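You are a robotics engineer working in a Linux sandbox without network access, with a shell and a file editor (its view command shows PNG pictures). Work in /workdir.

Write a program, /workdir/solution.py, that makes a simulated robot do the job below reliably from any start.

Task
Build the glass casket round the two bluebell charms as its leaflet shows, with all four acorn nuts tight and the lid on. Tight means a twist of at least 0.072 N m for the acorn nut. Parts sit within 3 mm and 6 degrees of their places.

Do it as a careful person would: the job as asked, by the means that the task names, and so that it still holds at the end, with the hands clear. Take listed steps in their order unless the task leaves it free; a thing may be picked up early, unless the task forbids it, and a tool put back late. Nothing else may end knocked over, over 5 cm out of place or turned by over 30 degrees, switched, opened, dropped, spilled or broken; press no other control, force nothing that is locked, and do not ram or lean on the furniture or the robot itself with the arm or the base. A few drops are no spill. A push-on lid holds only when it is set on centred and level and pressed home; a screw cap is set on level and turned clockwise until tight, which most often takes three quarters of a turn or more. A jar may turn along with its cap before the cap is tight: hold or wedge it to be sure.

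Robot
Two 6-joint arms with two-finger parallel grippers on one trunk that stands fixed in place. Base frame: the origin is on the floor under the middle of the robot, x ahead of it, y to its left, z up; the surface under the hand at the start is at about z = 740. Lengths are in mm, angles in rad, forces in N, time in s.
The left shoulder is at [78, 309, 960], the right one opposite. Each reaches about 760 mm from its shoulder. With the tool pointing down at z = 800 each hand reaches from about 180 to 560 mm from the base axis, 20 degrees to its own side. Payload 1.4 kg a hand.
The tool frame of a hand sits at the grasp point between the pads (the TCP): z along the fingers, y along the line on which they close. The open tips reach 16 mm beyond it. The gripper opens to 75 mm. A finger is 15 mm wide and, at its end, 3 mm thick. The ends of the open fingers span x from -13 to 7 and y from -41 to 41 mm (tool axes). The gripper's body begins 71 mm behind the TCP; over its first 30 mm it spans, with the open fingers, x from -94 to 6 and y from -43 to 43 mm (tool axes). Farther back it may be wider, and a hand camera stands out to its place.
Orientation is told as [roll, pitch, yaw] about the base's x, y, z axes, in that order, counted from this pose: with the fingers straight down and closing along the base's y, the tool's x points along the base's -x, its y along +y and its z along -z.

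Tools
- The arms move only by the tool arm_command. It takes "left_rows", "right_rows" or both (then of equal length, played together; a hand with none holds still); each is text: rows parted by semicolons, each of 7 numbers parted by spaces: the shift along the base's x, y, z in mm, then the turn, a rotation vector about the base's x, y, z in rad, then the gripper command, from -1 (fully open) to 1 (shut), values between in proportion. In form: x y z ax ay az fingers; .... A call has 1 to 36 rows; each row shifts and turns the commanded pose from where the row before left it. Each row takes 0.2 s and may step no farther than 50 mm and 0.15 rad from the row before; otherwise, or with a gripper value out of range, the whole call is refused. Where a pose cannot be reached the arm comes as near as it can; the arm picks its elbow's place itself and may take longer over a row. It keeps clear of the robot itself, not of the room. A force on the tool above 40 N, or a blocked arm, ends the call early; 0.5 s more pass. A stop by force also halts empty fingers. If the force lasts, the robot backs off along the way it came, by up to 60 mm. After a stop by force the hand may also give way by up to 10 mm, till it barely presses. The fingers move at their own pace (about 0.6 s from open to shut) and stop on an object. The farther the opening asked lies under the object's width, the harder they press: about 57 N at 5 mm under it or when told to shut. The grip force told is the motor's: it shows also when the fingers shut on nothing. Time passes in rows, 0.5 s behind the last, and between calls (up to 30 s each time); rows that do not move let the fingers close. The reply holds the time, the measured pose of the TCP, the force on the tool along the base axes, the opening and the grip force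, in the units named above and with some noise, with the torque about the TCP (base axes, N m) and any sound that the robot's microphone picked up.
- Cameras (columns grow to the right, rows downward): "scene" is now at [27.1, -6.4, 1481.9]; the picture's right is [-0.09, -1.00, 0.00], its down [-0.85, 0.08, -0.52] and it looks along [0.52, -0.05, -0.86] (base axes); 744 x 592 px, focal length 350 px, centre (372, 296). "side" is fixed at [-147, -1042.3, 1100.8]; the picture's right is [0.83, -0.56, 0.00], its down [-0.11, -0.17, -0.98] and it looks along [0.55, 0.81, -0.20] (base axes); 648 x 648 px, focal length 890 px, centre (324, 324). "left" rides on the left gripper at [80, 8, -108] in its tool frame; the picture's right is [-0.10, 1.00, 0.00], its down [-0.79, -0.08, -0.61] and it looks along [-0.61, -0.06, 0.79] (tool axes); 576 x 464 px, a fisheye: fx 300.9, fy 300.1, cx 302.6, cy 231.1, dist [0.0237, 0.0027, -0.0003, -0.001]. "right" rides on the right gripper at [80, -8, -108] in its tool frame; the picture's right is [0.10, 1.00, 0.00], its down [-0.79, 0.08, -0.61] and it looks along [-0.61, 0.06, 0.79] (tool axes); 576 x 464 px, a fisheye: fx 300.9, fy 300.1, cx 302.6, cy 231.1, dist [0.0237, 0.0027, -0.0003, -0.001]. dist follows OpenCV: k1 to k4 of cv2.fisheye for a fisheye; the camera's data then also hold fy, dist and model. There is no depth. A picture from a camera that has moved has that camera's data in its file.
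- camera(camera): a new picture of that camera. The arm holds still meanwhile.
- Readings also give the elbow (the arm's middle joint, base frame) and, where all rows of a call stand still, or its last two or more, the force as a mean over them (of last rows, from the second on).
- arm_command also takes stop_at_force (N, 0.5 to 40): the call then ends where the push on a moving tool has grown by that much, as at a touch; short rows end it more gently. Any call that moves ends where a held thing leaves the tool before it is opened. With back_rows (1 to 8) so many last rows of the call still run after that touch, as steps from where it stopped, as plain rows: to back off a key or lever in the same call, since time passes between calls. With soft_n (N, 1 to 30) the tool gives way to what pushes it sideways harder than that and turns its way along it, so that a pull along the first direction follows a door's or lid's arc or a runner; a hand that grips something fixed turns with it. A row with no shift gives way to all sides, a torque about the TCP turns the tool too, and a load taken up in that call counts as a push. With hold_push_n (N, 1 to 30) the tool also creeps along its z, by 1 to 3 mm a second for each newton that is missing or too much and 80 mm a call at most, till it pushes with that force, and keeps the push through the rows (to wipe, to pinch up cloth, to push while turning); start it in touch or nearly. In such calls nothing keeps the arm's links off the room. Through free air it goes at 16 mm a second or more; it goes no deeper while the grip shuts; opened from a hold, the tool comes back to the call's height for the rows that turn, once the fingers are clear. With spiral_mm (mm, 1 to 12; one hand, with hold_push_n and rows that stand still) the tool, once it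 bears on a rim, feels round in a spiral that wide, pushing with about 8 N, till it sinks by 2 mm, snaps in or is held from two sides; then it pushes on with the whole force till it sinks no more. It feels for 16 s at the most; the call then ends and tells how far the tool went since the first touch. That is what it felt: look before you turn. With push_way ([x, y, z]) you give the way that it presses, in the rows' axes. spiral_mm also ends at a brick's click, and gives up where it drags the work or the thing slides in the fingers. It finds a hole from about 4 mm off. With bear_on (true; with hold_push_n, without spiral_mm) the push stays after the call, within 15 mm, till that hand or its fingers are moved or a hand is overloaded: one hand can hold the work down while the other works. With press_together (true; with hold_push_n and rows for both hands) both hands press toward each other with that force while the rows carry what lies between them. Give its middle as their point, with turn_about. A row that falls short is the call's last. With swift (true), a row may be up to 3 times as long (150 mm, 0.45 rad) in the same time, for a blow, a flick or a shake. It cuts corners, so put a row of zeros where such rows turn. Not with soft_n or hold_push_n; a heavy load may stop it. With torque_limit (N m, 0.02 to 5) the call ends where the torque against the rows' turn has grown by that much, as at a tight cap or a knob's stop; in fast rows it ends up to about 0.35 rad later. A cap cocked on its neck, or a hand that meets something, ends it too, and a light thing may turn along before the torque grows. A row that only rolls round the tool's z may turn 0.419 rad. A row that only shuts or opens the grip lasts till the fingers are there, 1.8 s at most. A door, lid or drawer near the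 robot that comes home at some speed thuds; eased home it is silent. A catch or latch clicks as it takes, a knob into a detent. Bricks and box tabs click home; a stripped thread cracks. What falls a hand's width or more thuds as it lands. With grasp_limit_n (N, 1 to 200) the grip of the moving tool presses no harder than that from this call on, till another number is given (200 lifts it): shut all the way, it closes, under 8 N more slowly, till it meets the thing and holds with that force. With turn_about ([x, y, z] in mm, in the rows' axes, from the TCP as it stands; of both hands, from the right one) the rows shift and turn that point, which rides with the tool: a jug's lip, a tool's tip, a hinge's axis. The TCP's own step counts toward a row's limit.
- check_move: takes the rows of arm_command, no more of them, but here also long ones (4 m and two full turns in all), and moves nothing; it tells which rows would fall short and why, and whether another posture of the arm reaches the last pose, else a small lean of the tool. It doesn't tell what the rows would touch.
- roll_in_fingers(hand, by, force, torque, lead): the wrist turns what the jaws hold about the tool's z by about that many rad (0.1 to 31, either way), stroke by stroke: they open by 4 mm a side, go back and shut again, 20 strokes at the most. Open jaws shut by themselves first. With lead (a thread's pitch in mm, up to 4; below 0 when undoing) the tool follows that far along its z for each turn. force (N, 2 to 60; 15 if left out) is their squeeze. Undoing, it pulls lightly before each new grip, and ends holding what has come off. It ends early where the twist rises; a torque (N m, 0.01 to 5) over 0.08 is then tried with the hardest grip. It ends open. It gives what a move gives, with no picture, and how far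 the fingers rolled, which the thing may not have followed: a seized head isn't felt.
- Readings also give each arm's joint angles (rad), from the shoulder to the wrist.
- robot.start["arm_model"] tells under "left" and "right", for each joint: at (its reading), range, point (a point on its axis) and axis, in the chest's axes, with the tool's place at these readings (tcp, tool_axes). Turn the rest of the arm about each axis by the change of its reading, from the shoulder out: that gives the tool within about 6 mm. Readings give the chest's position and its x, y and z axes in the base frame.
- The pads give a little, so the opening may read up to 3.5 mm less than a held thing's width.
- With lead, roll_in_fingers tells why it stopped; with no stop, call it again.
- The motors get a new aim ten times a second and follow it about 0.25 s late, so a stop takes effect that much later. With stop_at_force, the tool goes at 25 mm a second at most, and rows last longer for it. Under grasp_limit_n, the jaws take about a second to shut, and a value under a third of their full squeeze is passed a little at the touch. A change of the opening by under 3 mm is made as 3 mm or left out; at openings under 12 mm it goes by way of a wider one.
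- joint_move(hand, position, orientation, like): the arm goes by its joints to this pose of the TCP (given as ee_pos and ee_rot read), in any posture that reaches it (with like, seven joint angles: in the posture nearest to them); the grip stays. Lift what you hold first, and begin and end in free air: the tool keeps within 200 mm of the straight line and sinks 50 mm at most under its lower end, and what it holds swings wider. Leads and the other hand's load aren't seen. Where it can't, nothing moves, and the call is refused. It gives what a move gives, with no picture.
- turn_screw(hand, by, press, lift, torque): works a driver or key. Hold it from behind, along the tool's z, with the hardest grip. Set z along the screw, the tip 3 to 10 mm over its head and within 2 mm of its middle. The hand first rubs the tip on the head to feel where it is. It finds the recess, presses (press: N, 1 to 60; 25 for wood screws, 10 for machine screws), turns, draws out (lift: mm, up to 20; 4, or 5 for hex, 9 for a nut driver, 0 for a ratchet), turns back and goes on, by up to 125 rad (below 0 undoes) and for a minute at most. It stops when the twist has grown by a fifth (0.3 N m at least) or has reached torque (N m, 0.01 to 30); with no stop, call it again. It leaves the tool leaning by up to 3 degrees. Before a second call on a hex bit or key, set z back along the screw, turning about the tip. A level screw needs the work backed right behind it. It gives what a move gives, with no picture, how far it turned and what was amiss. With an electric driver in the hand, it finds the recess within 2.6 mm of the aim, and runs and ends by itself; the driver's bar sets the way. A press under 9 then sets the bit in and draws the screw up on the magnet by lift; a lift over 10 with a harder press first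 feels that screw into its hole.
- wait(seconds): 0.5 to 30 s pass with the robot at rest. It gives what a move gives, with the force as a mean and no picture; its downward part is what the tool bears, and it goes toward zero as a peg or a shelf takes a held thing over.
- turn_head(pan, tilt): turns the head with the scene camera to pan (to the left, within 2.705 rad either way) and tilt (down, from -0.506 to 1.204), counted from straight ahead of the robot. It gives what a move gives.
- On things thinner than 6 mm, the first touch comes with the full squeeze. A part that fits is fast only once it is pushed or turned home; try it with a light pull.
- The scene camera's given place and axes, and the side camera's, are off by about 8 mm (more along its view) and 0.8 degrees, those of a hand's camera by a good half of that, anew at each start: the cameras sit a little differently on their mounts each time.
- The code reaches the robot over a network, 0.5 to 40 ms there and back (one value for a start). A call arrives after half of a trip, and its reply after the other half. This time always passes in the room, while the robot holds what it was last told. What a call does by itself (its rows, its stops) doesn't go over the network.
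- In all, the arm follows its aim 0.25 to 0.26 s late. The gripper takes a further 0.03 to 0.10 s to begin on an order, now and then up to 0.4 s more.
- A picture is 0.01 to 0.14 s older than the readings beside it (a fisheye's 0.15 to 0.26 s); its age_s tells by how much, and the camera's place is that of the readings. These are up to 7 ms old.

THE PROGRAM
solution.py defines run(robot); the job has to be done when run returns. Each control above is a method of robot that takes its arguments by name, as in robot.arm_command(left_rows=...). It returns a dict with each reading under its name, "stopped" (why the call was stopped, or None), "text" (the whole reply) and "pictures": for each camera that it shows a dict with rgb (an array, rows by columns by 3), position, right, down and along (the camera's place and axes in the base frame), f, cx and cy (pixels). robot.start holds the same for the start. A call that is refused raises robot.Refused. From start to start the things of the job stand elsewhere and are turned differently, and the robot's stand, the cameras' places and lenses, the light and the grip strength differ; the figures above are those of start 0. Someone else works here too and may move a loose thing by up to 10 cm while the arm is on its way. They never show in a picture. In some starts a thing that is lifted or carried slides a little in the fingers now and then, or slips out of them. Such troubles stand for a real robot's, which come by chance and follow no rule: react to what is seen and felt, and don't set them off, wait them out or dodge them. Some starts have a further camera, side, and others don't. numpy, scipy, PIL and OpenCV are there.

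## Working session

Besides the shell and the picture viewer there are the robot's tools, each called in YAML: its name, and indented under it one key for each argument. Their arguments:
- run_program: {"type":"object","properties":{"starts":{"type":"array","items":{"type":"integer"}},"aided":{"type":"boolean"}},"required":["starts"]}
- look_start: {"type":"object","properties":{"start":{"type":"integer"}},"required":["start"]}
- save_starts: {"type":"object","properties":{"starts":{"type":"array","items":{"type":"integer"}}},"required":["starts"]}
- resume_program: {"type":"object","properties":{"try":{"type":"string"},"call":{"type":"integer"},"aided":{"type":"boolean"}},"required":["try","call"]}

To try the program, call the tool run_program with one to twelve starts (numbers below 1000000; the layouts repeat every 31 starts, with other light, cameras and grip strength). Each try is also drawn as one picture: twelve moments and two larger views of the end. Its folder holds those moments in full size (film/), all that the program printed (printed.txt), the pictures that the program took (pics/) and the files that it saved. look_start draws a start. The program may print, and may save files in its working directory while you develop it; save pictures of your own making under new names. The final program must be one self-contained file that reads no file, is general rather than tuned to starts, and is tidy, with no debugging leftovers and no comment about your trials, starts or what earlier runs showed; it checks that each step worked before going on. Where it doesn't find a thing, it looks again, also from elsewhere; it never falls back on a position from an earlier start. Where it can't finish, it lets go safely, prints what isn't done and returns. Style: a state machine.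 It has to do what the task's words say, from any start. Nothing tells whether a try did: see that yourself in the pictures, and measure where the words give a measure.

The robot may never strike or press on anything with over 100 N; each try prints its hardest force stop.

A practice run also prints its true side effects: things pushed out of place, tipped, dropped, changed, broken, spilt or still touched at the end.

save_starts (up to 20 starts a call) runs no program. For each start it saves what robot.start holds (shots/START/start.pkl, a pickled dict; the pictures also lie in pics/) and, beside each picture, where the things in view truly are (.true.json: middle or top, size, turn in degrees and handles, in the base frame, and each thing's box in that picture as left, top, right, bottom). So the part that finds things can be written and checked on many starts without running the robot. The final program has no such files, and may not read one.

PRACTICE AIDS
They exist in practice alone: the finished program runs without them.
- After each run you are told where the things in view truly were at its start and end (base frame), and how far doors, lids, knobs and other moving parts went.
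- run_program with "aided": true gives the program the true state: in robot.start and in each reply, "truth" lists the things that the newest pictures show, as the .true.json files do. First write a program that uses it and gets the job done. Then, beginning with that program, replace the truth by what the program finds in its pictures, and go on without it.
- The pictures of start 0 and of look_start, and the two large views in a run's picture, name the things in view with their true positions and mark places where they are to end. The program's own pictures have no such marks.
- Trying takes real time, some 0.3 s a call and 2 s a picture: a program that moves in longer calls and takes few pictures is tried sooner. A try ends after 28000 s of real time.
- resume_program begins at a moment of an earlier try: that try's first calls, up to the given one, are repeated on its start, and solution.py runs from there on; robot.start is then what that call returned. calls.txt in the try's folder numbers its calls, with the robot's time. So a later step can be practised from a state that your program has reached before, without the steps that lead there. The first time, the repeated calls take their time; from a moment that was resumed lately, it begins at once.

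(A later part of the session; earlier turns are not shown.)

```bash
cd /workdir; cat src/h_worker.py src/i_reach.py
```

```text
# ---------------------------------------------------------------- fetching and seating parts

RADIUS = {"cushion": 58, "lid": 66, "charm": 36, "nut": 22}


class Worker(Surveyor):
    """Handles single parts, looking before each grasp and each fit."""

    site = None

    def confirm(self, view, thing):
        """Corrects a part's pose by a look from just above it. Tells how far off it was."""
        before, carrier = thing.pose, self.carrier(thing)
        if carrier is not None:
            found = sight(self, view, carrier) or sight(self, view, carrier, within=110)
            spread = (2, 0.3, 0.05, 0.01, 0.002, 0.005) if "pane" in thing.kind else (1, 1, 0.3, 0.01, 0.01, 0.02)
            fit = refine([view], thing.shape, thing.pose, spread, 4, axes=thing.pose[:3, :3])
            say('   confirm', thing.kind, fit.score, dif(thing.pose, fit.pose))
            if not found:
                raise Lost(carrier)
            thing.pose, found = fit.pose, fit.score > 0.2
        elif thing.kind == "nut":
            match, move = outline_match(view.brass(), thing.pose, span_of(view, thing.middle, 6))
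            sight_line = view.ray(view.pixel(thing.middle) + move) @ view.pose[:3, :3].T
            miss = np.cross(sight_line, np.cross(view.pose[:3, 3] - thing.middle, sight_line))
            say('   confirm nut', match, miss)
            thing.pose, found = shift(*miss[:2]) @ thing.pose, match > 0.35
        elif thing.kind == "charm":
            view = view.lit(thing.place)
            start = slide(view, thing.shape, [thing.pose], span_of(view, thing.middle, 6), True)
            fit = best(refine([view], thing.shape, T, (20, 20, 0.2, 0.002, 0.002, 0.03), 3) for T in start)
            say('   confirm charm', fit.score, fit.pose is not None and dif(thing.pose, fit.pose))
            found = fit.score > 0.18
            thing.pose = fit.pose if found else thing.pose
        else:
            found = sight(self, view, thing, 25)
        if not found:
            raise Lost(thing)
        return norm(thing.place - before[:3, 3])

    def take_hold(self, thing, plan):
        arm, grip = plan.arm, plan.grip
        say('take', thing.kind, arm.name, 'tilt', round(grip.tilt / DEG), 'cost', plan.cost, show(thing.pose), '->', show(plan.target))
        arm.grip = 1 - grip.opening / 37.5
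        for _ in range(3):
            arm.travel(above(arm, thing.pose @ grip.pose, {"nut": 28, "charm": 28, "rack": 60}.get(thing.kind, 42)))
            if self.confirm(arm.look(), thing) < 8:
                break
        if arm.spare(thing.pose @ grip.pose) < 3:
            raise Trouble("the %s is out of reach" % thing.kind)
        grasp(arm, thing, grip)
        arm.plan, arm.origin = plan, thing.pose
        return arm

    def fetch(self, thing, plan):
        """Picks a part up the way that the plan says, and lifts it clear."""
        arm, carrier = self.take_hold(thing, plan), self.carrier(thing)
        if carrier is not None:
            seat, carrier.anchor = carrier.parts.pop(thing), None
            if carrier.kind == "rack":
                thing.groove = seat
        arm.rise(30)
        self.still_held(arm)
        return arm

    def still_held(self, arm):
        if arm.gap < arm.width - min(3, 0.6 * arm.width) and not (arm.held.kind == "nut" and arm.gap > 10):
            thing, arm.held = arm.held, None
            raise Lost(thing, "slipped out of the fingers")

    def check_hold(self, arm, view, loose=1.0):
        """Corrects the pose of the held part in the fingers."""
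        self.still_held(arm)
        thing, T = arm.held, arm.pose @ arm.hold
        if "pane" in thing.kind:
            return
        spread = {"nut": (2, 0.3, 0.15, 0.002, 0.02, 0.002), "charm": (2, 0.5, 0.3, 0.01, 0.03, 0.03)}
        spread, axes = np.array(spread.get(thing.kind, (3, 1, 3, 0.03, 0.05, 0.02))) * loose, arm.pose[:3, :3]
        view = view.brass() if thing.kind == "nut" else view
        fit = refine([view], thing.shape, T, spread, 6, axes=axes)
        if thing.kind not in SMALL and (fit.score < 0.45 or loose > 1):
            pads = arm.pose @ shift(1, 0, 13)
            turns = [pads @ pose(ry(a)) @ inv(pads) @ T for a in np.arange(-24, 25, 3) * DEG]
            fit = best([fit] + [refine([view], thing.shape, start, spread, 6, axes=axes) for start in turns])
        say('   hold', thing.kind, fit.score, fit.count, dif(arm.hold, inv(arm.pose) @ fit.pose))
        if fit.score > 0.2:
            arm.hold = inv(arm.pose) @ fit.pose

    def set_down(self, arm, target):
        """Sets the held part on the table or its board."""
        thing = arm.held
        arm.travel(above(arm, target @ inv(arm.hold), 25))
        self.still_held(arm)
        if thing.kind not in SMALL:
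            self.check_hold(arm, arm.look(), 1 + (thing.kind == "rim"))
            if arm.spare(target @ inv(arm.hold)) < 5 or arm.room(target @ inv(arm.hold), table=False) < -3:
                arm.hold = inv(arm.plan.grip.pose)
            arm.settle(above(arm, target @ inv(arm.hold), 10), (1.5, 1.5, 4), 1.5 * DEG, 3)
        say('   down', press_down(arm, target @ inv(arm.hold), 0))
        release(arm, arm.plan.grip.opening)
        if thing.kind not in SMALL:
            thing.put(flat(*thing.place[:2], target[2, 3], heading(thing.pose)))
        thing.studied = False

    def look_again(self, arm, thing):
        """Finds a large part that the hand has just let go of."""
        arm.send([], hold=1)
        view = arm.look()
        if not sight(self, view, thing, 25) and not sight(self, view, thing, within=60, turn=0.5):
            raise Lost(thing)

    def shift_to(self, thing, chosen):
        if chosen is None:
            raise Trouble("no way to move the " + thing.kind)
        self.set_down(self.fetch(thing, chosen), chosen.target)

    def line_up(self, arm, seat, height, within, holder=None):
        """Brings the held part to that height over its seat in the casket, by looks."""
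        holder = holder or self.base

        def goal(z):
            return shift(z=z) @ holder.pose @ seat @ inv(arm.hold)

        arm.travel(arm.within_reach(goal(height + 14)))
        for k in range(4):
            view = arm.look()
            self.check_hold(arm, view)
            if not sight(self, view, holder, 12 if k == 0 else 5, 0.25):
                raise Lost(holder)
            miss = between(arm.pose @ arm.hold, goal(height) @ arm.hold)
            say('   miss', miss[:3], miss[3:] / DEG)
            if k and norm(miss[:2]) < within and abs(miss[5]) < within / 60:
                break
            if k == 0:
                arm.glide(goal(height + 1), pace=6, hold=1)
            arm.settle(goal(height), (0.6 * within, 0.6 * within, 1.5), within / 90, 8)
            arm.send([], hold=1)
        return goal(0)

    def lay_in(self, arm, seat, within):
        """Lowers the held part into a shallow seat."""
        goal = self.line_up(arm, seat, 4.5, within)
        self.base.anchor = None
        say('   lay', press_down(arm, goal, 0), dif(goal, arm.pose))

    def insert(self, arm, seat, entry, within, press=3.0, holder=None):
        """Slides the held part to its seat. `entry` is how far above it the part begins to go in."""
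        for _ in range(3):
            goal = self.line_up(arm, seat, entry + 2.5, within, holder)
            (holder or self.base).anchor, inside = None, shift(z=entry - 3) @ goal
            short = press_down(arm, inside, 1, beyond=1)
            say('   entry', short, dif(inside, arm.pose))
            for radius in (2.0, 3.5):
                if short > 0.5:
                    wiggle(arm, radius)
                    short = press_down(arm, inside, 2, beyond=1, follow=False)
                    say('   wiggle', short, dif(inside, arm.pose))
            if short <= 0.5:
                short = press_down(arm, goal, press)
                say('   end', short, dif(goal, arm.pose))
                if short < 2:
                    return
            arm.rise(entry + 14 + goal[2, 3] - arm.pose[2, 3], 6)
        raise Trouble("the %s does not go to its seat" % arm.held.kind)

    def leave_in_casket(self, arm, seat, opening):
        """Lets go of the held part, and looks how far it is from its seat: shift and turn along the casket's axes."""
        thing = arm.held
        release(arm, opening, 50)
        self.base.parts[thing] = seat
        arm.send([], hold=1)
        view = arm.look()
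        if not sight(self, view, self.base, 12, 0.25):
            raise Lost(self.base)
        spread = (1, 1, 3, 0.02, 0.02, 0.005) if "pane" in thing.kind else (3, 3, 1, 0.03, 0.03, 0.08)
        starts = [thing.pose] + (slide(view, thing.shape, [thing.pose], 12, True) if thing.kind in ("charm", "cushion") else [])
        fit = best(refine([view.lit(thing.place)], thing.shape, T, spread, 6) for T in starts)
        miss = between(seat, inv(self.base.pose) @ fit.pose)
        say('   left', thing.kind, fit.score, miss[:3], miss[3:] / DEG)
        if fit.score < 0.18:
            del self.base.parts[thing]
            raise Lost(thing)
        thing.pose = fit.pose
        return miss

    def put_back(self, arm):
        """Returns the held part to where it can lie."""
        thing = arm.held
        if "pane" in thing.kind:
            rack = self.scene.one("rack")
            self.insert(arm, thing.groove, 12, 0.9, 1, rack)
            release(arm, 14)
            rack.parts[thing] = thing.groove
        elif thing.kind == "rack":
            release(arm, arm.plan.grip.opening, 60)
        elif arm.origin[2, 3] < TABLE + 19 and self.base.distance(arm.origin[None, :3, 3])[0] > 5 or thing is self.base:
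            self.set_down(arm, arm.origin)
        else:
            poses = [T for T, _ in self.resting_poses(thing) if reach_cost(arm, T @ inv(arm.hold)) < 5 and arm.room(T @ inv(arm.hold), table=False) > 5]
            if not poses:
                raise Trouble("no place to put the %s down" % thing.kind)
            self.set_down(arm, poses[0])

    def spots(self, thing, count=24, arms=None):
        """Free places on the table that lie well for the arms, with what speaks against each."""
        radius, free = RADIUS.get(thing.kind, 78), self.scene.free_around(GRID, [thing])
        casket = self.site or self.base
        free = np.minimum(free, casket.distance(np.c_[GRID, np.full(len(GRID), TABLE + 4)]) - 25)
        near = np.min([norm(GRID - shoulder(arm.side)[:2], axis=1) for arm in arms or self.arms], axis=0)
        far = np.max([norm(GRID - shoulder(arm.side)[:2], axis=1) for arm in self.arms], axis=0)
        cost = (np.maximum(near - 380, 0) + np.maximum(260 - near, 0)) / 25 + np.maximum(far - 400, 0) / 150
        cost += np.maximum(radius + 20 - free, 0) / 5
        cost[free < radius] = np.inf
        found = []
        for _ in range(count):
            i = cost.argmin()
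            if cost[i] < np.inf:
                found.append((GRID[i], cost[i]))
                cost[norm(GRID - GRID[i], axis=1) < 30] = np.inf
        return found

    def resting_poses(self, thing, ways=None, arms=None):
        """Poses on the table, with their costs; with `ways`, those from which one of these leads on."""
        lies = thing.kind == "nut" and slant(thing.pose) > 0.5
        poses = [(lying(spot, yaw, TABLE) if lies else flat(*spot, TABLE, yaw), cost)
                 for spot, cost in self.spots(thing, arms=arms) for yaw in np.arange(12) * np.pi / 6]
        poses = [(T, cost + (0 if ways is None else onward_cost(ways, T))) for T, cost in poses]
        return sorted((entry for entry in poses if entry[1] < np.inf), key=lambda entry: entry[1])

    def put_aside(self, thing):
        if thing.kind in SMALL and not thing.studied:
            self.study(thing)
        self.shift_to(thing, plan(self, thing, self.resting_poses(thing)))

    def plan_for(self, thing, seats, choices=None):
        """A plan that takes a part to one of its seats in the casket, if need be after laying it down elsewhere."""
        targets = [(self.base.pose @ seat, 0) for seat in seats]
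        for k in range(4):
            if thing.kind in SMALL and not thing.studied and self.carrier(thing) is None:
                self.study(thing)
            chosen = plan(self, thing, targets, choices)
            if chosen is not None and (chosen.cost < 20 + 10 * k or self.carrier(thing) is not None):
                return chosen
            staging = plan(self, thing, self.resting_poses(thing, endings(self, thing, targets, choices or grips(thing))))
            if staging is not None:
                self.shift_to(thing, staging)
            elif chosen is not None:
                return chosen
            else:
                self.free(thing)
        raise Trouble("no way to bring the %s to its seat" % thing.kind)


# ---------------------------------------------------------------- things beyond reach

def hook_pose(place, direction, bar, aside, pitch, margin):
    """Pose of the rim round a place, with one bar on the table `margin` beyond it and the rest pitched up."""
    inner, half = (31, 51) if bar % 2 else (51, 31)
    edge = flat(*place[:2], TABLE + 0.5, direction) @ shift(margin + 13, aside * (half - margin))
    return edge @ pose(ry(pitch)) @ shift(-inner - 13) @ pose(rz(-bar * np.pi / 2))


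class Gatherer(Worker):
    """Brings into reach what lies too far: small things with the rim as a rake, panes by sliding their rack."""

    def free(self, thing):
        """Makes a thing that cannot be picked up as it lies easier to get at."""
        loose = [other for other in self.scene.all("cushion", "lid", *SMALL) if other is not thing and self.carrier(other) is None]
        for other in sorted(loose, key=lambda other: norm(other.place - thing.place))[:3]:
            if pick_cost(self, other) < np.inf and pick_cost(self, thing, [other]) < pick_cost(self, thing) - 5:
                return self.put_aside(other)
        if thing.kind not in SMALL or self.carrier(self.scene.one("rim")) is not None:
            raise Trouble("the %s cannot be reached" % thing.kind)
        self.rake(thing)

    def free_run(self, arm, thing, direction):
        """The places through which a small thing can be drawn in that direction."""
        radius = 18 if thing.kind == "charm" else 10
        ignore = self.scene.all(*SMALL) + self.scene.all("nut board") * bool(thing.corners()[:, 2].max() > TABLE + 17)
        run = thing.middle + np.outer(np.arange(0, 161, 8), rz(direction)[:, 0])
        room = self.scene.free_around(run, ignore)
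        stop = (room < min(radius + 4, room[0] - 1)) | (np.array([arm.distance(p) for p in run]) < 570)
        return run[:np.r_[stop, True].argmax()]

    def rake_path(self, arm, grip, thing, start, run):
        """The rim's poses while it draws a thing along the run, as far as rim and hand stay clear."""
        skin, small, path, lift = Thing("rim", None).skin(), self.scene.all("rim", *SMALL), [], 0
        highest = 10 if thing.corners()[:, 2].max() > TABLE + 17 else 1.5
        for place in run:
            T = shift(*(place - run[0])) @ start
            while self.scene.clearance(apply(shift(z=lift) @ T, skin), small, table=False) < 1 and lift <= highest:
                lift += 1
            T = shift(z=lift) @ T
            hand = placed(arm.side, T @ grip.pose, hand_points(13))
            if lift > highest or self.scene.clearance(hand, small, table=False) < 1.5 or arm.spare(T @ grip.pose) < 8:
                break
            path.append(T)
        return path

    def plan_rake(self, thing):
        """The best way to drop the rim over a thing and draw it nearer: a plan, and the rim's path."""
        rim, arm, radius = self.scene.one("rim"), self.nearest_arm(thing.middle), 17 if thing.kind == "charm" else 9
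        outward, skin, starts = arm.azimuth(thing.middle), rim.skin(), []
        for grip in rake_grips():
            T = rim.pose @ grip.pose
            cost = reach_cost(arm, T) + room_cost(arm, T, grip.opening, rim, self.scene.all("rim board"))
            bars = [bar for bar in range(4) if rz(bar * np.pi / 2)[:, 0] @ grip.pose[:3, 3] < 0 and cost < np.inf]
            for bar, turn, aside, pitch, margin in itertools.product(
                    bars, np.arange(-48, 49, 8) * DEG, (-1, 0, 1), np.arange(0, 19, 3) * DEG, (3.5, 6, 10)):
                start = hook_pose(thing.middle, outward + turn, bar, aside, pitch, radius + margin)
                total = cost + reach_cost(arm, start @ grip.pose) * 1.5 + 25 / margin + 10 * pitch
                if total < np.inf and apply(start @ grip.pose, BULK_POINTS)[:, 2].min() > TABLE + 7:
                    starts.append((total, grip, start, outward + turn, margin))
        runs = {k: self.free_run(arm, thing, outward + np.pi + k * 8 * DEG) for k in range(-7, 8)}
        chosen, route, least = None, None, np.inf
        for cost, grip, start, direction, margin in sorted(starts, key=lambda entry: entry[0]):
            if cost >= least:
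                break
            landing = apply(start, skin)
            room = min(self.scene.clearance(landing, [rim, thing], table=False),
                       self.scene.clearance(landing, self.scene.all("rim", "nut board", "rim board", *SMALL), table=False) - 4)
            if room < 1:
                continue
            cost += max(4 - room, 0) + 4 * (thing.distance(landing).min() < 1)
            for k, run in runs.items():
                askew = abs(outward + k * 8 * DEG - direction)
                if askew > 25 * DEG or len(run) < 4 or cost + 8 * askew + max(arm.distance(run[-1]) - 610, 0) / 3 >= least:
                    continue
                path = self.rake_path(arm, grip, thing, start, run)
                end = run[max(len(path) - 2, 0)]
                total = cost + 8 * askew + max(arm.distance(end) - 610, 0) / 3
                if len(path) > 3 and total < least:
                    chosen, route, least = Plan(arm, grip, start, total), (path, end), total
        return chosen, route

    def rake(self, thing):
        rim = self.scene.one("rim")
        chosen, route = self.plan_rake(thing)
        if chosen is None:
            raise Trouble("the %s cannot be raked" % thing.kind)
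        path, end = route
        arm = self.fetch(rim, chosen)
        arm.travel(above(arm, path[0] @ inv(arm.hold), 30))
        self.check_hold(arm, arm.look(), 2)
        goals = [T @ inv(arm.hold) for T in path]
        if arm.spare(goals[0]) < 4:
            goals = [T @ chosen.grip.pose for T in path]
        arm.settle(shift(z=15) @ goals[0], (1.5, 1.5, 3), 1.0 * DEG, 5)
        say('   rake over', dif(goals[0], arm.pose), arm.spare(goals[0]))
        press_down(arm, goals[0], 0, beyond=1.5)
        say('   rake down', dif(goals[0], arm.pose)); arm.send([], hold=1); arm.look()
        for goal in goals[1:]:
            if arm.glide(shift(z=-1.5) @ goal, hold=0):
                break
        say('   rake end', dif(goals[-1], arm.pose)); arm.send([], hold=1); arm.look()
        arm.nudge(4 * unit(path[0][:3, 3] - path[-1][:3, 3]), hold=0)
        arm.rise(35)
        thing.put(shift(*(end - thing.middle)) @ thing.pose)
        for other in self.scene.all(*SMALL):
            other.studied &= norm(other.place - thing.place) > 150
        self.set_down(arm, arm.origin)
        self.study(thing)

    def rack_cost(self, rack, T):
        """What speaks against sliding the rack to a pose."""
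        step, footprint = between(rack.pose, T), np.array(frame(65, 95, 0, 16))
        way = [moved(rack.pose, step * u) for u in np.linspace(0, 1, 7)[1:]]
        points = np.vstack([apply(A, footprint) for A in way]) + 4 * UP
        now = self.scene.clearance(apply(rack.pose, footprint) + 4 * UP, [rack, *rack.parts], table=False)
        room = self.scene.clearance(points, [rack, *rack.parts], table=False)
        if room < min(4, now - 1) or self.scene.inside([T[:3, 3]])[0] < 55:
            return np.inf
        return max(15 - room, 0) / 3 + max(-self.scene.inside(apply(T, footprint)).min(), 0) / 8

    def plan_rack(self):
        """A plan that slides the rack to where the panes that are left can be picked up."""
        rack, targets, least = self.scene.one("rack"), [], np.inf
        pane = max(rack.parts, key=lambda pane: self.nearest_arm(pane.place).distance(pane.place))
        steps = itertools.product(range(-180, 21, 10), range(-150, 151, 15), [0], [0], [0], np.arange(-48, 49, 12) * DEG)
        for cost, step in sorted(((norm(step[:2]) / 12 + 8 * abs(step[5]), step) for step in steps)):
            T = moved(rack.pose, np.array(step))
            there = T @ rack.parts[pane]
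            arm = self.nearest_arm(there[:3, 3])
            if cost < least + 3 and arm.distance(there[:3, 3]) < 625:
                cost += min(grip.cost + 2 * reach_cost(arm, there @ grip.pose) for grip in grips(pane))
                cost += self.rack_cost(rack, T) if cost < least + 3 else np.inf
                if cost < np.inf:
                    targets.append((T, cost))
                    least = min(least, cost)
        chosen = plan(self, rack, targets, rail_grips())
        if chosen is None:
            inward = self.nearest_arm(rack.place).azimuth(rack.place) + np.pi
            targets = [shift(*45 * rz(inward + a)[:, 0]) @ rack.pose for a in (0, 0.3, -0.3, 0.6, -0.6)]
            chosen = plan(self, rack, [(T, self.rack_cost(rack, T) + k) for k, T in enumerate(targets)],
                          [grip for lean in (8, -8) for grip in rail_grips(lean * DEG)])
        return chosen

    def plan_rack_home(self):
        rack = self.scene.one("rack")
        step = between(self.rack_home, rack.pose)
        targets = [moved(self.rack_home, step * (*[min(left / norm(step[:3]), 1)] * 3, 0, 0, 0)) for left in (0, 12, 24, 34)]
        return plan(self, rack, [(T, 2 * k + min(self.rack_cost(rack, T), 50)) for k, T in enumerate(targets)], rail_grips())

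    def slide_rack(self, chosen):
        rack = self.scene.one("rack")
        if chosen is None:
            raise Trouble("no way to slide the rack")
        arm = self.take_hold(rack, chosen)
        start, goal = arm.pose, chosen.target @ inv(arm.hold)
        step = between(start, goal)
        count = int(max(norm(step[:3]) / 15, abs(step[5]) / 0.1)) + 1
        for u in np.r_[np.arange(1, count + 1) / count, 1]:
            if arm.glide(moved(start, step * u), pace=5, hold=0) or norm(arm.aim[:3, 3] - arm.reading[:3, 3]) > 18:
                break
        say('   slid', dif(goal, arm.pose), arm.force)
        release(arm, chosen.grip.opening, 65)
        rack.put(flat(*rack.place[:2], TABLE, heading(rack.pose)))
        self.look_again(arm, rack)
```

```bash
cd /workdir; cat src/j_nuts.py src/k_builder.py
```

```text
# ---------------------------------------------------------------- the acorn nuts

NUT_SEAT, THREAD, LEAD = POST_TOP + RIM_THICK, 4.4, 0.7
NUT_GRIPS = upright_nut_grips([0])
RIM_BARS = [(x, y) for x in (-25, 0, 25) for y in (-37.5, 37.5)] + [(x, y) for x in (-57.5, 57.5) for y in (-8, 8)]
SPINNING_GRIP, TIGHTENING_GRIP, TIGHT = 11, 40, 0.13


def stood_up(grip, spots):
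    """Poses in which a lying nut, held with this grip, can be let go to stand: upright, or so nearly that it rights itself."""
    for lean in np.arange(0, 21, 5) * DEG:
        T = pose(ry(lean * np.sign(grip.pose[0, 2])), (0, 0, 6.2 * np.sin(lean)))
        if apply(T @ grip.pose, BULK_POINTS)[:, 2].min() > 9:
            for (spot, cost), yaw in itertools.product(spots, np.arange(18) * np.pi / 9):
                yield flat(*spot, TABLE, yaw) @ T, cost + 20 * lean


class Fastener(Gatherer):
    """Stands the nuts up, starts them on their studs, runs them down and tightens them."""

    def stud_place(self, stud):
        return apply(self.base.pose, (*stud, NUT_SEAT))

    def stud_arm(self, stud):
        return self.nearest_arm(self.stud_place(stud))

    def on_stud(self, stud, yaw, height=0.0):
        """Pose of a hand that holds a nut that high over the rim."""
        return flat(*self.stud_place(stud) + height * UP, yaw) @ NUT_GRIPS[0].pose

    def stroke_range(self, arm, stud):
        """The hand's yaws, in clockwise order, through the longest stroke that it can make round a stud."""
        yaws = arm.azimuth(self.stud_place(stud)) + np.arange(120, -121, -7.5) * DEG
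        fine = [min(arm.spare(self.on_stud(stud, yaw, z)) for z in (-7, 25)) > 10 for yaw in yaws]
        runs = [[yaw for yaw, _ in run] for good, run in itertools.groupby(zip(yaws, fine), lambda entry: entry[1]) if good]
        if max(map(len, runs), default=0) < 6:
            raise Trouble("a stud is out of reach")
        return max(runs, key=len)

    def uprighting(self, nut, arms):
        """A plan that stands a lying nut where one of the arms can take it from straight above."""
        ways = [(0, arm, grip) for arm in arms for grip in NUT_GRIPS[::2]]
        spots = [(spot, cost + onward_cost(ways, flat(*spot, TABLE, 0))) for spot, cost in self.spots(nut, 12, arms)]
        choices = [grip for grip in lying_nut_grips() if abs(grip.skew) < 0.01 and grip.pointing > 0.4]
        return plan(self, nut, lambda grip: stood_up(grip, spots), choices)

    def plan_nut(self, nut, stud):
        """A plan that takes a nut upright to a stud, after standing it up and bringing it near as needed."""
        arm = self.stud_arm(stud)
        start = self.on_stud(stud, self.stroke_range(arm, stud)[0])
        for k in range(7):
            if not nut.studied:
                self.study(nut)
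            if slant(nut.pose) < 0.5:
                chosen = plan(self, nut, lambda grip: [(start @ inv(grip.pose), 0)], NUT_GRIPS, [arm])
                if chosen is not None and chosen.cost < 25 + 5 * k:
                    return chosen
                staging = None
            else:
                staging = self.uprighting(nut, [arm]) or self.uprighting(nut, self.arms)
            staging = staging or plan(self, nut, self.resting_poses(nut, arms=[arm])) or plan(self, nut, self.resting_poses(nut))
            if staging is None:
                self.free(nut)
            else:
                self.shift_to(nut, staging)
        raise Trouble("a nut does not come to stand within reach")

    def turn(self, arm, stud, yaws, height, **options):
        return arm.send([forward(arm.side, arm.motors(self.on_stud(stud, yaw, height))) for yaw in yaws], **options)

    def twist_felt(self, arm):
        return self.reply[arm.name + "_wrist_torque"][2]

    def start_nut(self, arm, stud):
        """Sets the held nut on its stud and gives it the first stroke. Lets go only where it is seen to sit on the stud."""
        nut, yaws = arm.held, self.stroke_range(arm, stud)
        for _ in range(3):
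            seat = inv(self.base.pose) @ self.on_stud(stud, yaws[0]) @ arm.hold
            seat[:3, 3] = (*stud, NUT_SEAT)
            goal = self.line_up(arm, seat, THREAD + 3.5, 0.5)
            self.base.anchor = None
            say('   on stud', press_down(arm, shift(z=THREAD) @ goal, 0, beyond=2), dif(goal, arm.pose))
            self.turn(arm, stud, yaws, THREAD - 7)
            view = arm.look()
            self.check_hold(arm, view)
            if not sight(self, view, self.base, 12, 0.25):
                raise Lost(self.base)
            miss = (arm.pose @ arm.hold)[:3, 3] - self.stud_place(stud)
            say('   started', miss, self.twist_felt(arm) if 0 else '')
            if norm(miss[:2]) < 2.2 and miss[2] < THREAD + 2.5:
                nut.turned, arm.held = yaws[0] - yaws[-1], None
                self.base.parts[nut] = flat(*stud, NUT_SEAT, 0)
                self.lift_off(arm, stud, yaws[-1])
                return
            arm.rise(20, 6)
        raise Trouble("a nut does not go on its stud")

    def lift_off(self, arm, stud, yaw):
        arm.grip = 1 - NUT_GRIPS[0].opening / 37.5
        self.turn(arm, stud, [yaw], 0, hold=3)
        self.turn(arm, stud, [yaw], 25, hold=0)

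    def nut_height(self, arm, nut):
        """Looks how far a nut on its stud stands above the rim."""
        view, self.base.anchor = arm.look(), None
        before = self.base.pose
        if not sight(self, view, self.base, 12, 0.25) and not sight(self, view, self.base, within=60, turn=0.8):
            raise Lost(self.base)
        heights = np.arange(-1.5, 7, 0.5)
        matches = [outline_match(view.brass(), shift(z=z) @ nut.pose, 2)[0] for z in heights]
        fit = refine([view.brass()], nut.shape, shift(z=heights[np.argmax(matches)]) @ nut.pose, (0.2, 0.2, 2, 0.002, 0.002, 0.002), 3)
        say('   nut height', round(max(matches), 2), heights[np.argmax(matches)], fit.score, (fit.pose[:3, 3] - nut.place), 'base', dif(before, self.base.pose), 'turned', nut.turned / DEG)
        return fit.pose[2, 3] - nut.place[2]

    def regrip(self, arm, nut, stud, yaw, force):
        """From just above a nut on its stud, looks, comes down and shuts the hand on it."""
        self.nut_height(arm, nut)
        height = max(THREAD - LEAD * nut.turned / (2 * np.pi), 0) * 0.5 + 1
        arm.glide(self.on_stud(stud, yaw, height + 2), hold=1)
        arm.settle(self.on_stud(stud, yaw, height), (1.5, 1.5, 1.2), 1.0 * DEG, 3)
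        if not 9 < arm.shut(force) < 16:
            self.lift_off(arm, stud, yaw)
            raise Lost(nut, "is not on its stud")
        return height

    def run_down(self, nut, stud):
        """Spins a started nut down to the rim, with a grip that slips before the casket would turn along."""
        arm = self.stud_arm(stud)
        arm.grip = 1 - NUT_GRIPS[0].opening / 37.5
        while nut.turned < 2 * np.pi * THREAD / LEAD:
            yaws = self.stroke_range(arm, stud)
            arm.travel(self.on_stud(stud, yaws[0], 25))
            height = self.regrip(arm, nut, stud, yaws[0], SPINNING_GRIP)
            self.turn(arm, stud, yaws, height - 7)
            say('   stroke', self.twist_felt(arm), arm.gap, arm.force)
            nut.turned += yaws[0] - yaws[-1]
            self.lift_off(arm, stud, yaws[-1])

    def plan_steadying(self, arm, stud):
        """A short stroke, and a pose in which the other hand's shut fingers bear on the rim well away from it."""
        helper, yaws, poses = self.other(arm), self.stroke_range(arm, stud), []
        strokes = [yaws[i:i + 9] for i in range(0, max(len(yaws) - 8, 1), 2)]
        swept = [cKDTree(np.vstack([placed(arm.side, self.on_stud(stud, yaw, z), BULK_POINTS) for yaw in stroke[::4] for z in (0, 25)]))
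                 for stroke in strokes]
        for (x, y), yaw, lean in itertools.product(RIM_BARS, np.arange(24) * np.pi / 12, np.arange(-50, 51, 10) * DEG):
            T = hand_pose((0, 0, 0), heading(self.base.pose) + yaw, 0, lean)
            tips = apply(T, [(1, side, 16.5) for side in (-2.5, 2.5)])
            T[:3, 3] = self.stud_place((x, y)) - tips[tips[:, 2].argmin()]
            if norm(stud - (x, y)) > 90 and T[:2, 2] @ unit((self.stud_place(stud) - T[:3, 3])[:2]) > 0.3:
                askew = abs(np.cos(yaw) if abs(y) > 30 else np.sin(yaw))
                poses.append((reach_cost(helper, T) + 5 * askew + max(120 - norm(stud - (x, y)), 0) / 4, T))
        chosen, least = None, np.inf
        for cost, T in sorted(poses, key=lambda entry: entry[0]):
            if cost >= least:
                break
            apart = [tree.query(placed(helper.side, T, BULK_POINTS))[0].min() for tree in swept]
            cost += max(110 - max(apart), 0) / 3 + room_cost(helper, T, 0, self.scene.one("rim"))
            if max(apart) > 40 and cost < least:
                chosen, least = (strokes[np.argmax(apart)], inv(self.base.pose) @ T), cost
                info = (chosen[1][:2, 3].round(), round(slant(T @ pose(DOWN)) / DEG), round(max(apart)), round(least))
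        if chosen is None:
            raise Trouble("no way to steady the casket")
        say('   steady', info)
        return chosen

    def tighten(self, nut, stud):
        """Turns a nut in small steps until it is felt to be tight, while the other hand holds the casket down."""
        arm = self.stud_arm(stud)
        helper, (yaws, bearing) = self.other(arm), self.plan_steadying(arm, stud)
        arm.grip, helper.grip = 1 - NUT_GRIPS[0].opening / 37.5, 1.0
        arm.travel(self.on_stud(stud, yaws[0], 25))
        arm.busy = helper.busy = True
        helper.travel(above(helper, self.base.pose @ bearing, 40))
        if not sight(self, helper.look(), self.base, 12, 0.25):
            say('   helper sees no base')
        helper.settle(shift(z=10) @ self.base.pose @ bearing, (1.5, 1.5, 3), 1.5 * DEG, 4)
        self.base.anchor = None
        miss = press_down(helper, self.base.pose @ bearing, 3, beyond=4)
        say('   helper', miss, dif(self.base.pose @ bearing, helper.pose), helper.force)
        if abs(miss) > 3.5:
            raise Trouble("the %s hand misses the rim" % helper.name)
        for _ in range(40):
            height, felt = self.regrip(arm, nut, stud, yaws[0], TIGHTENING_GRIP), []
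            for yaw in yaws:
                self.turn(arm, stud, [yaw], height - 5)
                felt.append(self.twist_felt(arm))
                if len(felt) > 2 and min(felt[-2:]) > TIGHT:
                    break
            say('   felt', felt, arm.gap)
            self.lift_off(arm, stud, yaw)
            if min(felt[-2:]) > TIGHT:
                helper.rise(40)
                arm.busy = helper.busy = False
                return
            self.turn(arm, stud, yaws[::-1], 25)
        raise Trouble("a nut does not get tight")


# ---------------------------------------------------------------- the job

CUSHION_SEATS = [flat(0, 0, FLOOR, turn) for turn in HALVES]
SLOTS = {"long pane": [flat(0, y, FLOOR, 0) for y in (37, -37)], "short pane": [flat(x, 0, FLOOR, np.pi / 2) for x in (57, -57)]}
RIM_SEATS = [flat(0, 0, POST_TOP, turn) for turn in HALVES]
LID_SEATS = [flat(0, 0, POST_TOP, turn) for turn in HALVES]
FOOTPRINT = np.array(patch(65, 45, 4, 16))
SETBACKS = 6


class Builder(Fastener):
    """The states. Each does one piece of the job, checks it, and names the state that follows."""

    def __init__(self, robot):
        super().__init__(robot)
        self.seated, self.nuts, self.tight, self.rack_home = [], {}, set(), None
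        self.setbacks, self.lost, self.interrupted = 0, [], None

    def step(self, state):
        try:
            return getattr(self, state)()
        except (Trouble, self.robot.Refused) as trouble:
            print("%s: %s" % (state, trouble))
            if isinstance(trouble, Lost):
                self.lost.append(trouble.thing)
            if state != "recover":
                self.interrupted = state
            self.setbacks += 1
            return None if state == "give_up" else "recover" if self.setbacks <= SETBACKS else "give_up"

    def unseated(self, *kinds):
        return [thing for thing in self.scene.all(*kinds) if thing not in self.seated]

    def survey(self):
        self.take_stock()
        self.calibrate_arms()
        self.rack_home = self.scene.one("rack").pose
        return "find_parts"

    def find_parts(self):
        if self.missing():
            self.search_table((self.scene.all("nut board") + [self.base])[0].place)
        return "place_base"

    def choose_site(self):
        """A place for the casket where an upright hand reaches each stud, and the panes' and the rim's arms reach well."""
        loose, rack = self.scene.all("cushion", "lid", *SMALL), self.scene.one("rack")
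        pane_arm, rim_arm = self.nearest_arm(rack.place), self.nearest_arm(self.scene.one("rim").place)
        sites, marks = [], np.c_[np.vstack([STUDS, (0, 37), (0, -37), (57, 0), (-57, 0)]), np.zeros(8)]
        for x, y, yaw in itertools.product(range(280, 471, 10), range(-160, 161, 10), np.arange(12) * np.pi / 12):
            T = flat(x, y, TABLE, yaw)
            points = apply(T, marks)[:, :2]
            studs = np.min([norm(points[:4] - shoulder(side)[:2], axis=1) for side in (1, -1)], axis=0)
            slots = norm(points[4:] - shoulder(pane_arm.side)[:2], axis=1)
            over = np.r_[studs - 415, (slots - 450) * 0.6, (rim_arm.distance((x, y)) - 470) * 0.6, 285 - points[:4, 0]]
            if studs.max() < 462:
                sites.append(((np.maximum(over, 0) ** 2).sum() / 150, T))
        chosen, least = None, np.inf
        for cost, T in sorted(sites, key=lambda site: site[0]):
            if cost >= least:
                break
            points = apply(T, FOOTPRINT)
            edge = self.scene.inside(points).min()
            room = self.scene.clearance(points, [self.base, *loose], table=False)
            if min(edge, room) > 4:
                cost += max(20 - edge, 0) / 2 + max(25 - room, 0) / 3 + max(60 - rack.distance(points).min(), 0) / 6
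                cost += sum(4 for thing in loose if thing.distance(points).min() < 20)
                chosen, least = (T, cost) if cost < least else (chosen, least)
        if chosen is None:
            raise Trouble("no room to build the casket")
        say('site', show(chosen), least)
        return Thing("base", chosen)

    def place_base(self):
        self.site = self.site or self.choose_site()
        miss = between(self.base.pose, self.site.pose)
        if norm(miss[:2]) < 10 and abs(wrap(miss[5], np.pi)) < 0.12:
            self.site = None
            return "fit_cushion"
        points = apply(self.site.pose, FOOTPRINT)
        in_the_way = [thing for thing in self.scene.all("cushion", "lid", *SMALL) if thing.distance(points).min() < 20]
        if in_the_way:
            self.put_aside(in_the_way[0])
            return "place_base"
        chosen = plan(self, self.base, [(self.site.pose @ pose(rz(turn)), 0) for turn in HALVES])
        if chosen is None:
            self.free(self.base)
            return "place_base"
        self.shift_to(self.base, chosen)
        self.look_again(chosen.arm, self.base)
        return "place_base"

    def seat_of(self, chosen):
        return inv(self.base.pose) @ chosen.target

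    def leave(self, arm, seat, opening, within):
        """Lets go of a part in the casket; it counts as seated if it is seen within those bounds of its seat."""
        thing = arm.held
        miss = self.leave_in_casket(arm, seat, opening)
        if (np.array([norm(miss[:2]), abs(miss[2]), norm(miss[3:5]) / DEG, abs(miss[5]) / DEG]) > within).any():
            self.base.parts[thing] = inv(self.base.pose) @ thing.pose
            raise Trouble("the %s is not in its place" % thing.kind)
        self.seated.append(thing)

    def fit_cushion(self):
        for cushion in self.unseated("cushion"):
            chosen = self.plan_for(cushion, CUSHION_SEATS)
            seat, arm = self.seat_of(chosen), self.fetch(cushion, chosen)
            self.lay_in(arm, seat, 0.6)
            self.leave(arm, seat, 66, (2, 2, 3, 3))
        return "fit_charms"

    def fit_charms(self):
        """Both bails point the same way, across the casket."""
        charms = self.unseated("charm")
        if not charms:
            return "fit_panes"
        seats = [flat(x, -0.7 * way, FLOOR + RECESS_FLOOR, way * np.pi / 2) for x in (RECESS, -RECESS) for way in (1, -1)]
        for other in self.scene.all("charm"):
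            taken = self.base.parts.get(other)
            if other in self.seated:
                seats = [seat for seat in seats if seat[0, 3] * taken[0, 3] < 0 < seat[1, 0] * taken[1, 0]]
        charm = min(charms, key=lambda charm: (charm not in self.base.parts, pick_cost(self, charm)))
        chosen = self.plan_for(charm, seats)
        seat, arm = self.seat_of(chosen), self.fetch(charm, chosen)
        self.lay_in(arm, seat, 0.7)
        self.leave(arm, seat, 40, (2.4, 2.4, 5, 4.5))
        return "fit_charms"

    def fit_panes(self):
        rack, panes = self.scene.one("rack"), self.unseated(*SLOTS)
        if not panes:
            return "return_rack"
        taken = [self.base.parts[pane][:3, 3] for pane in self.scene.all(*SLOTS) if pane in self.seated]
        plans = [(plan(self, pane, [(self.base.pose @ slot @ pose(rz(turn)), 0) for slot in SLOTS[pane.kind] for turn in HALVES
                                    if all(norm(slot[:3, 3] - place) > 5 for place in taken)]), pane)
                 for pane in [pane for pane in panes if pane in self.base.parts] or panes]
        chosen, pane = min(plans, key=lambda entry: np.inf if entry[0] is None else entry[0].cost)
        if chosen is None or chosen.cost > 30 and pane in rack.parts:
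            sliding = self.plan_rack() if pane in rack.parts else None
            if sliding is not None or chosen is None:
                self.slide_rack(sliding)
                return "fit_panes"
        seat, arm = self.seat_of(chosen), self.fetch(pane, chosen)
        self.insert(arm, seat, POST_TOP - FLOOR, 0.5)
        self.leave(arm, seat, 12, (2.5, 2.5, 4, 4))
        return "fit_panes"

    def return_rack(self):
        away = between(self.rack_home, self.scene.one("rack").pose)
        chosen = self.plan_rack_home() if norm(away[:2]) > 38 or abs(away[5]) > 22 * DEG else None
        if chosen is None:
            return "gather_nuts"
        self.slide_rack(chosen)
        return "return_rack"

    def gather_nuts(self):
        """Brings far nuts near while the rim is still there to rake with."""
        for nut in self.unseated("nut") if self.unseated("rim") else ():
            if pick_cost(self, nut) > 12:
                if not nut.studied:
                    self.study(nut)
                chosen = self.uprighting(nut, self.arms) or plan(self, nut, self.resting_poses(nut))
                if chosen is None or chosen.cost > 40:
                    self.free(nut)
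                else:
                    self.shift_to(nut, chosen)
                    self.study(nut)
                return "gather_nuts"
        return "fit_rim"

    def fit_rim(self):
        for rim in self.unseated("rim"):
            chosen = self.plan_for(rim, RIM_SEATS)
            seat, arm = self.seat_of(chosen), self.fetch(rim, chosen)
            self.insert(arm, seat, STUD_TOP - POST_TOP, 0.6)
            self.leave(arm, seat, 24, (2, 2, 2.5, 2))
        return "fit_nuts"

    def fit_nuts(self):
        for k, nut in self.nuts.items():
            self.run_down(nut, STUDS[k])
        free = [k for k in range(4) if k not in self.nuts]
        if not free:
            return "tighten_nuts"
        k, nut = min(itertools.product(free, self.unseated("nut")),
                     key=lambda pair: self.stud_arm(STUDS[pair[0]]).distance(pair[1].middle))
        self.start_nut(self.fetch(nut, self.plan_nut(nut, STUDS[k])), STUDS[k])
        self.nuts[k] = nut
        self.seated.append(nut)
        return "fit_nuts"

    def tighten_nuts(self):
        for k in (0, 2, 1, 3):
            if self.nuts[k] not in self.tight:
                self.tighten(self.nuts[k], STUDS[k])
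                self.tight.add(self.nuts[k])
        return "fit_lid"

    def fit_lid(self):
        for lid in self.unseated("lid"):
            chosen = self.plan_for(lid, LID_SEATS)
            seat, arm = self.seat_of(chosen), self.fetch(lid, chosen)
            goal = self.line_up(arm, seat, 9, 0.5)
            say('lid', press_down(arm, goal, 3), dif(goal, arm.pose), arm.force)
            say('lid', press_down(arm, goal, 15, follow=False), dif(goal, arm.pose), arm.force)
            self.leave(arm, seat, 34, (2, 8, 3, 3))
        return "finish"

    def finish(self):
        for arm in self.arms:
            arm.grip = -1.0
            arm.park()
        return None

    def clear_hands(self):
        for arm in self.arms:
            if arm.busy or arm.room(arm.pose) < 10:
                if arm.held is None and arm.gap > 3:
                    arm.open_to(max(arm.gap, 26))
                arm.rise(40)
            arm.busy = False
        for arm in self.arms:
            if arm.held is not None:
                self.put_back(arm)

    def recover(self):
        """Gets the hands free and clear, and finds again what was lost."""
        self.clear_hands()
        while self.lost:
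            thing = self.lost.pop()
            if thing.kind not in SMALL:
                self.review(radius=250)
            elif thing in self.scene.things:
                self.scene.things.remove(thing)
                self.base.parts.pop(thing, None)
                self.nuts = {k: nut for k, nut in self.nuts.items() if nut is not thing}
                self.search_table(thing.middle)
        if self.interrupted != "survey" and self.missing():
            self.search_table(self.base.place)
        return "fit_nuts" if self.interrupted == "tighten_nuts" else self.interrupted

    def give_up(self):
        lacking = [thing.kind for thing in self.unseated("cushion", "charm", *SLOTS, "rim", "nut", "lid")] + self.missing()
        print("Not done. Not in place: %s. Nuts tight: %d of 4." % (", ".join(lacking) or "nothing", len(self.tight)))
        self.clear_hands()
        return self.finish()


def run(robot):
    builder, state = Builder(robot), "survey"
    while state is not None:
        state = builder.step(state)
```

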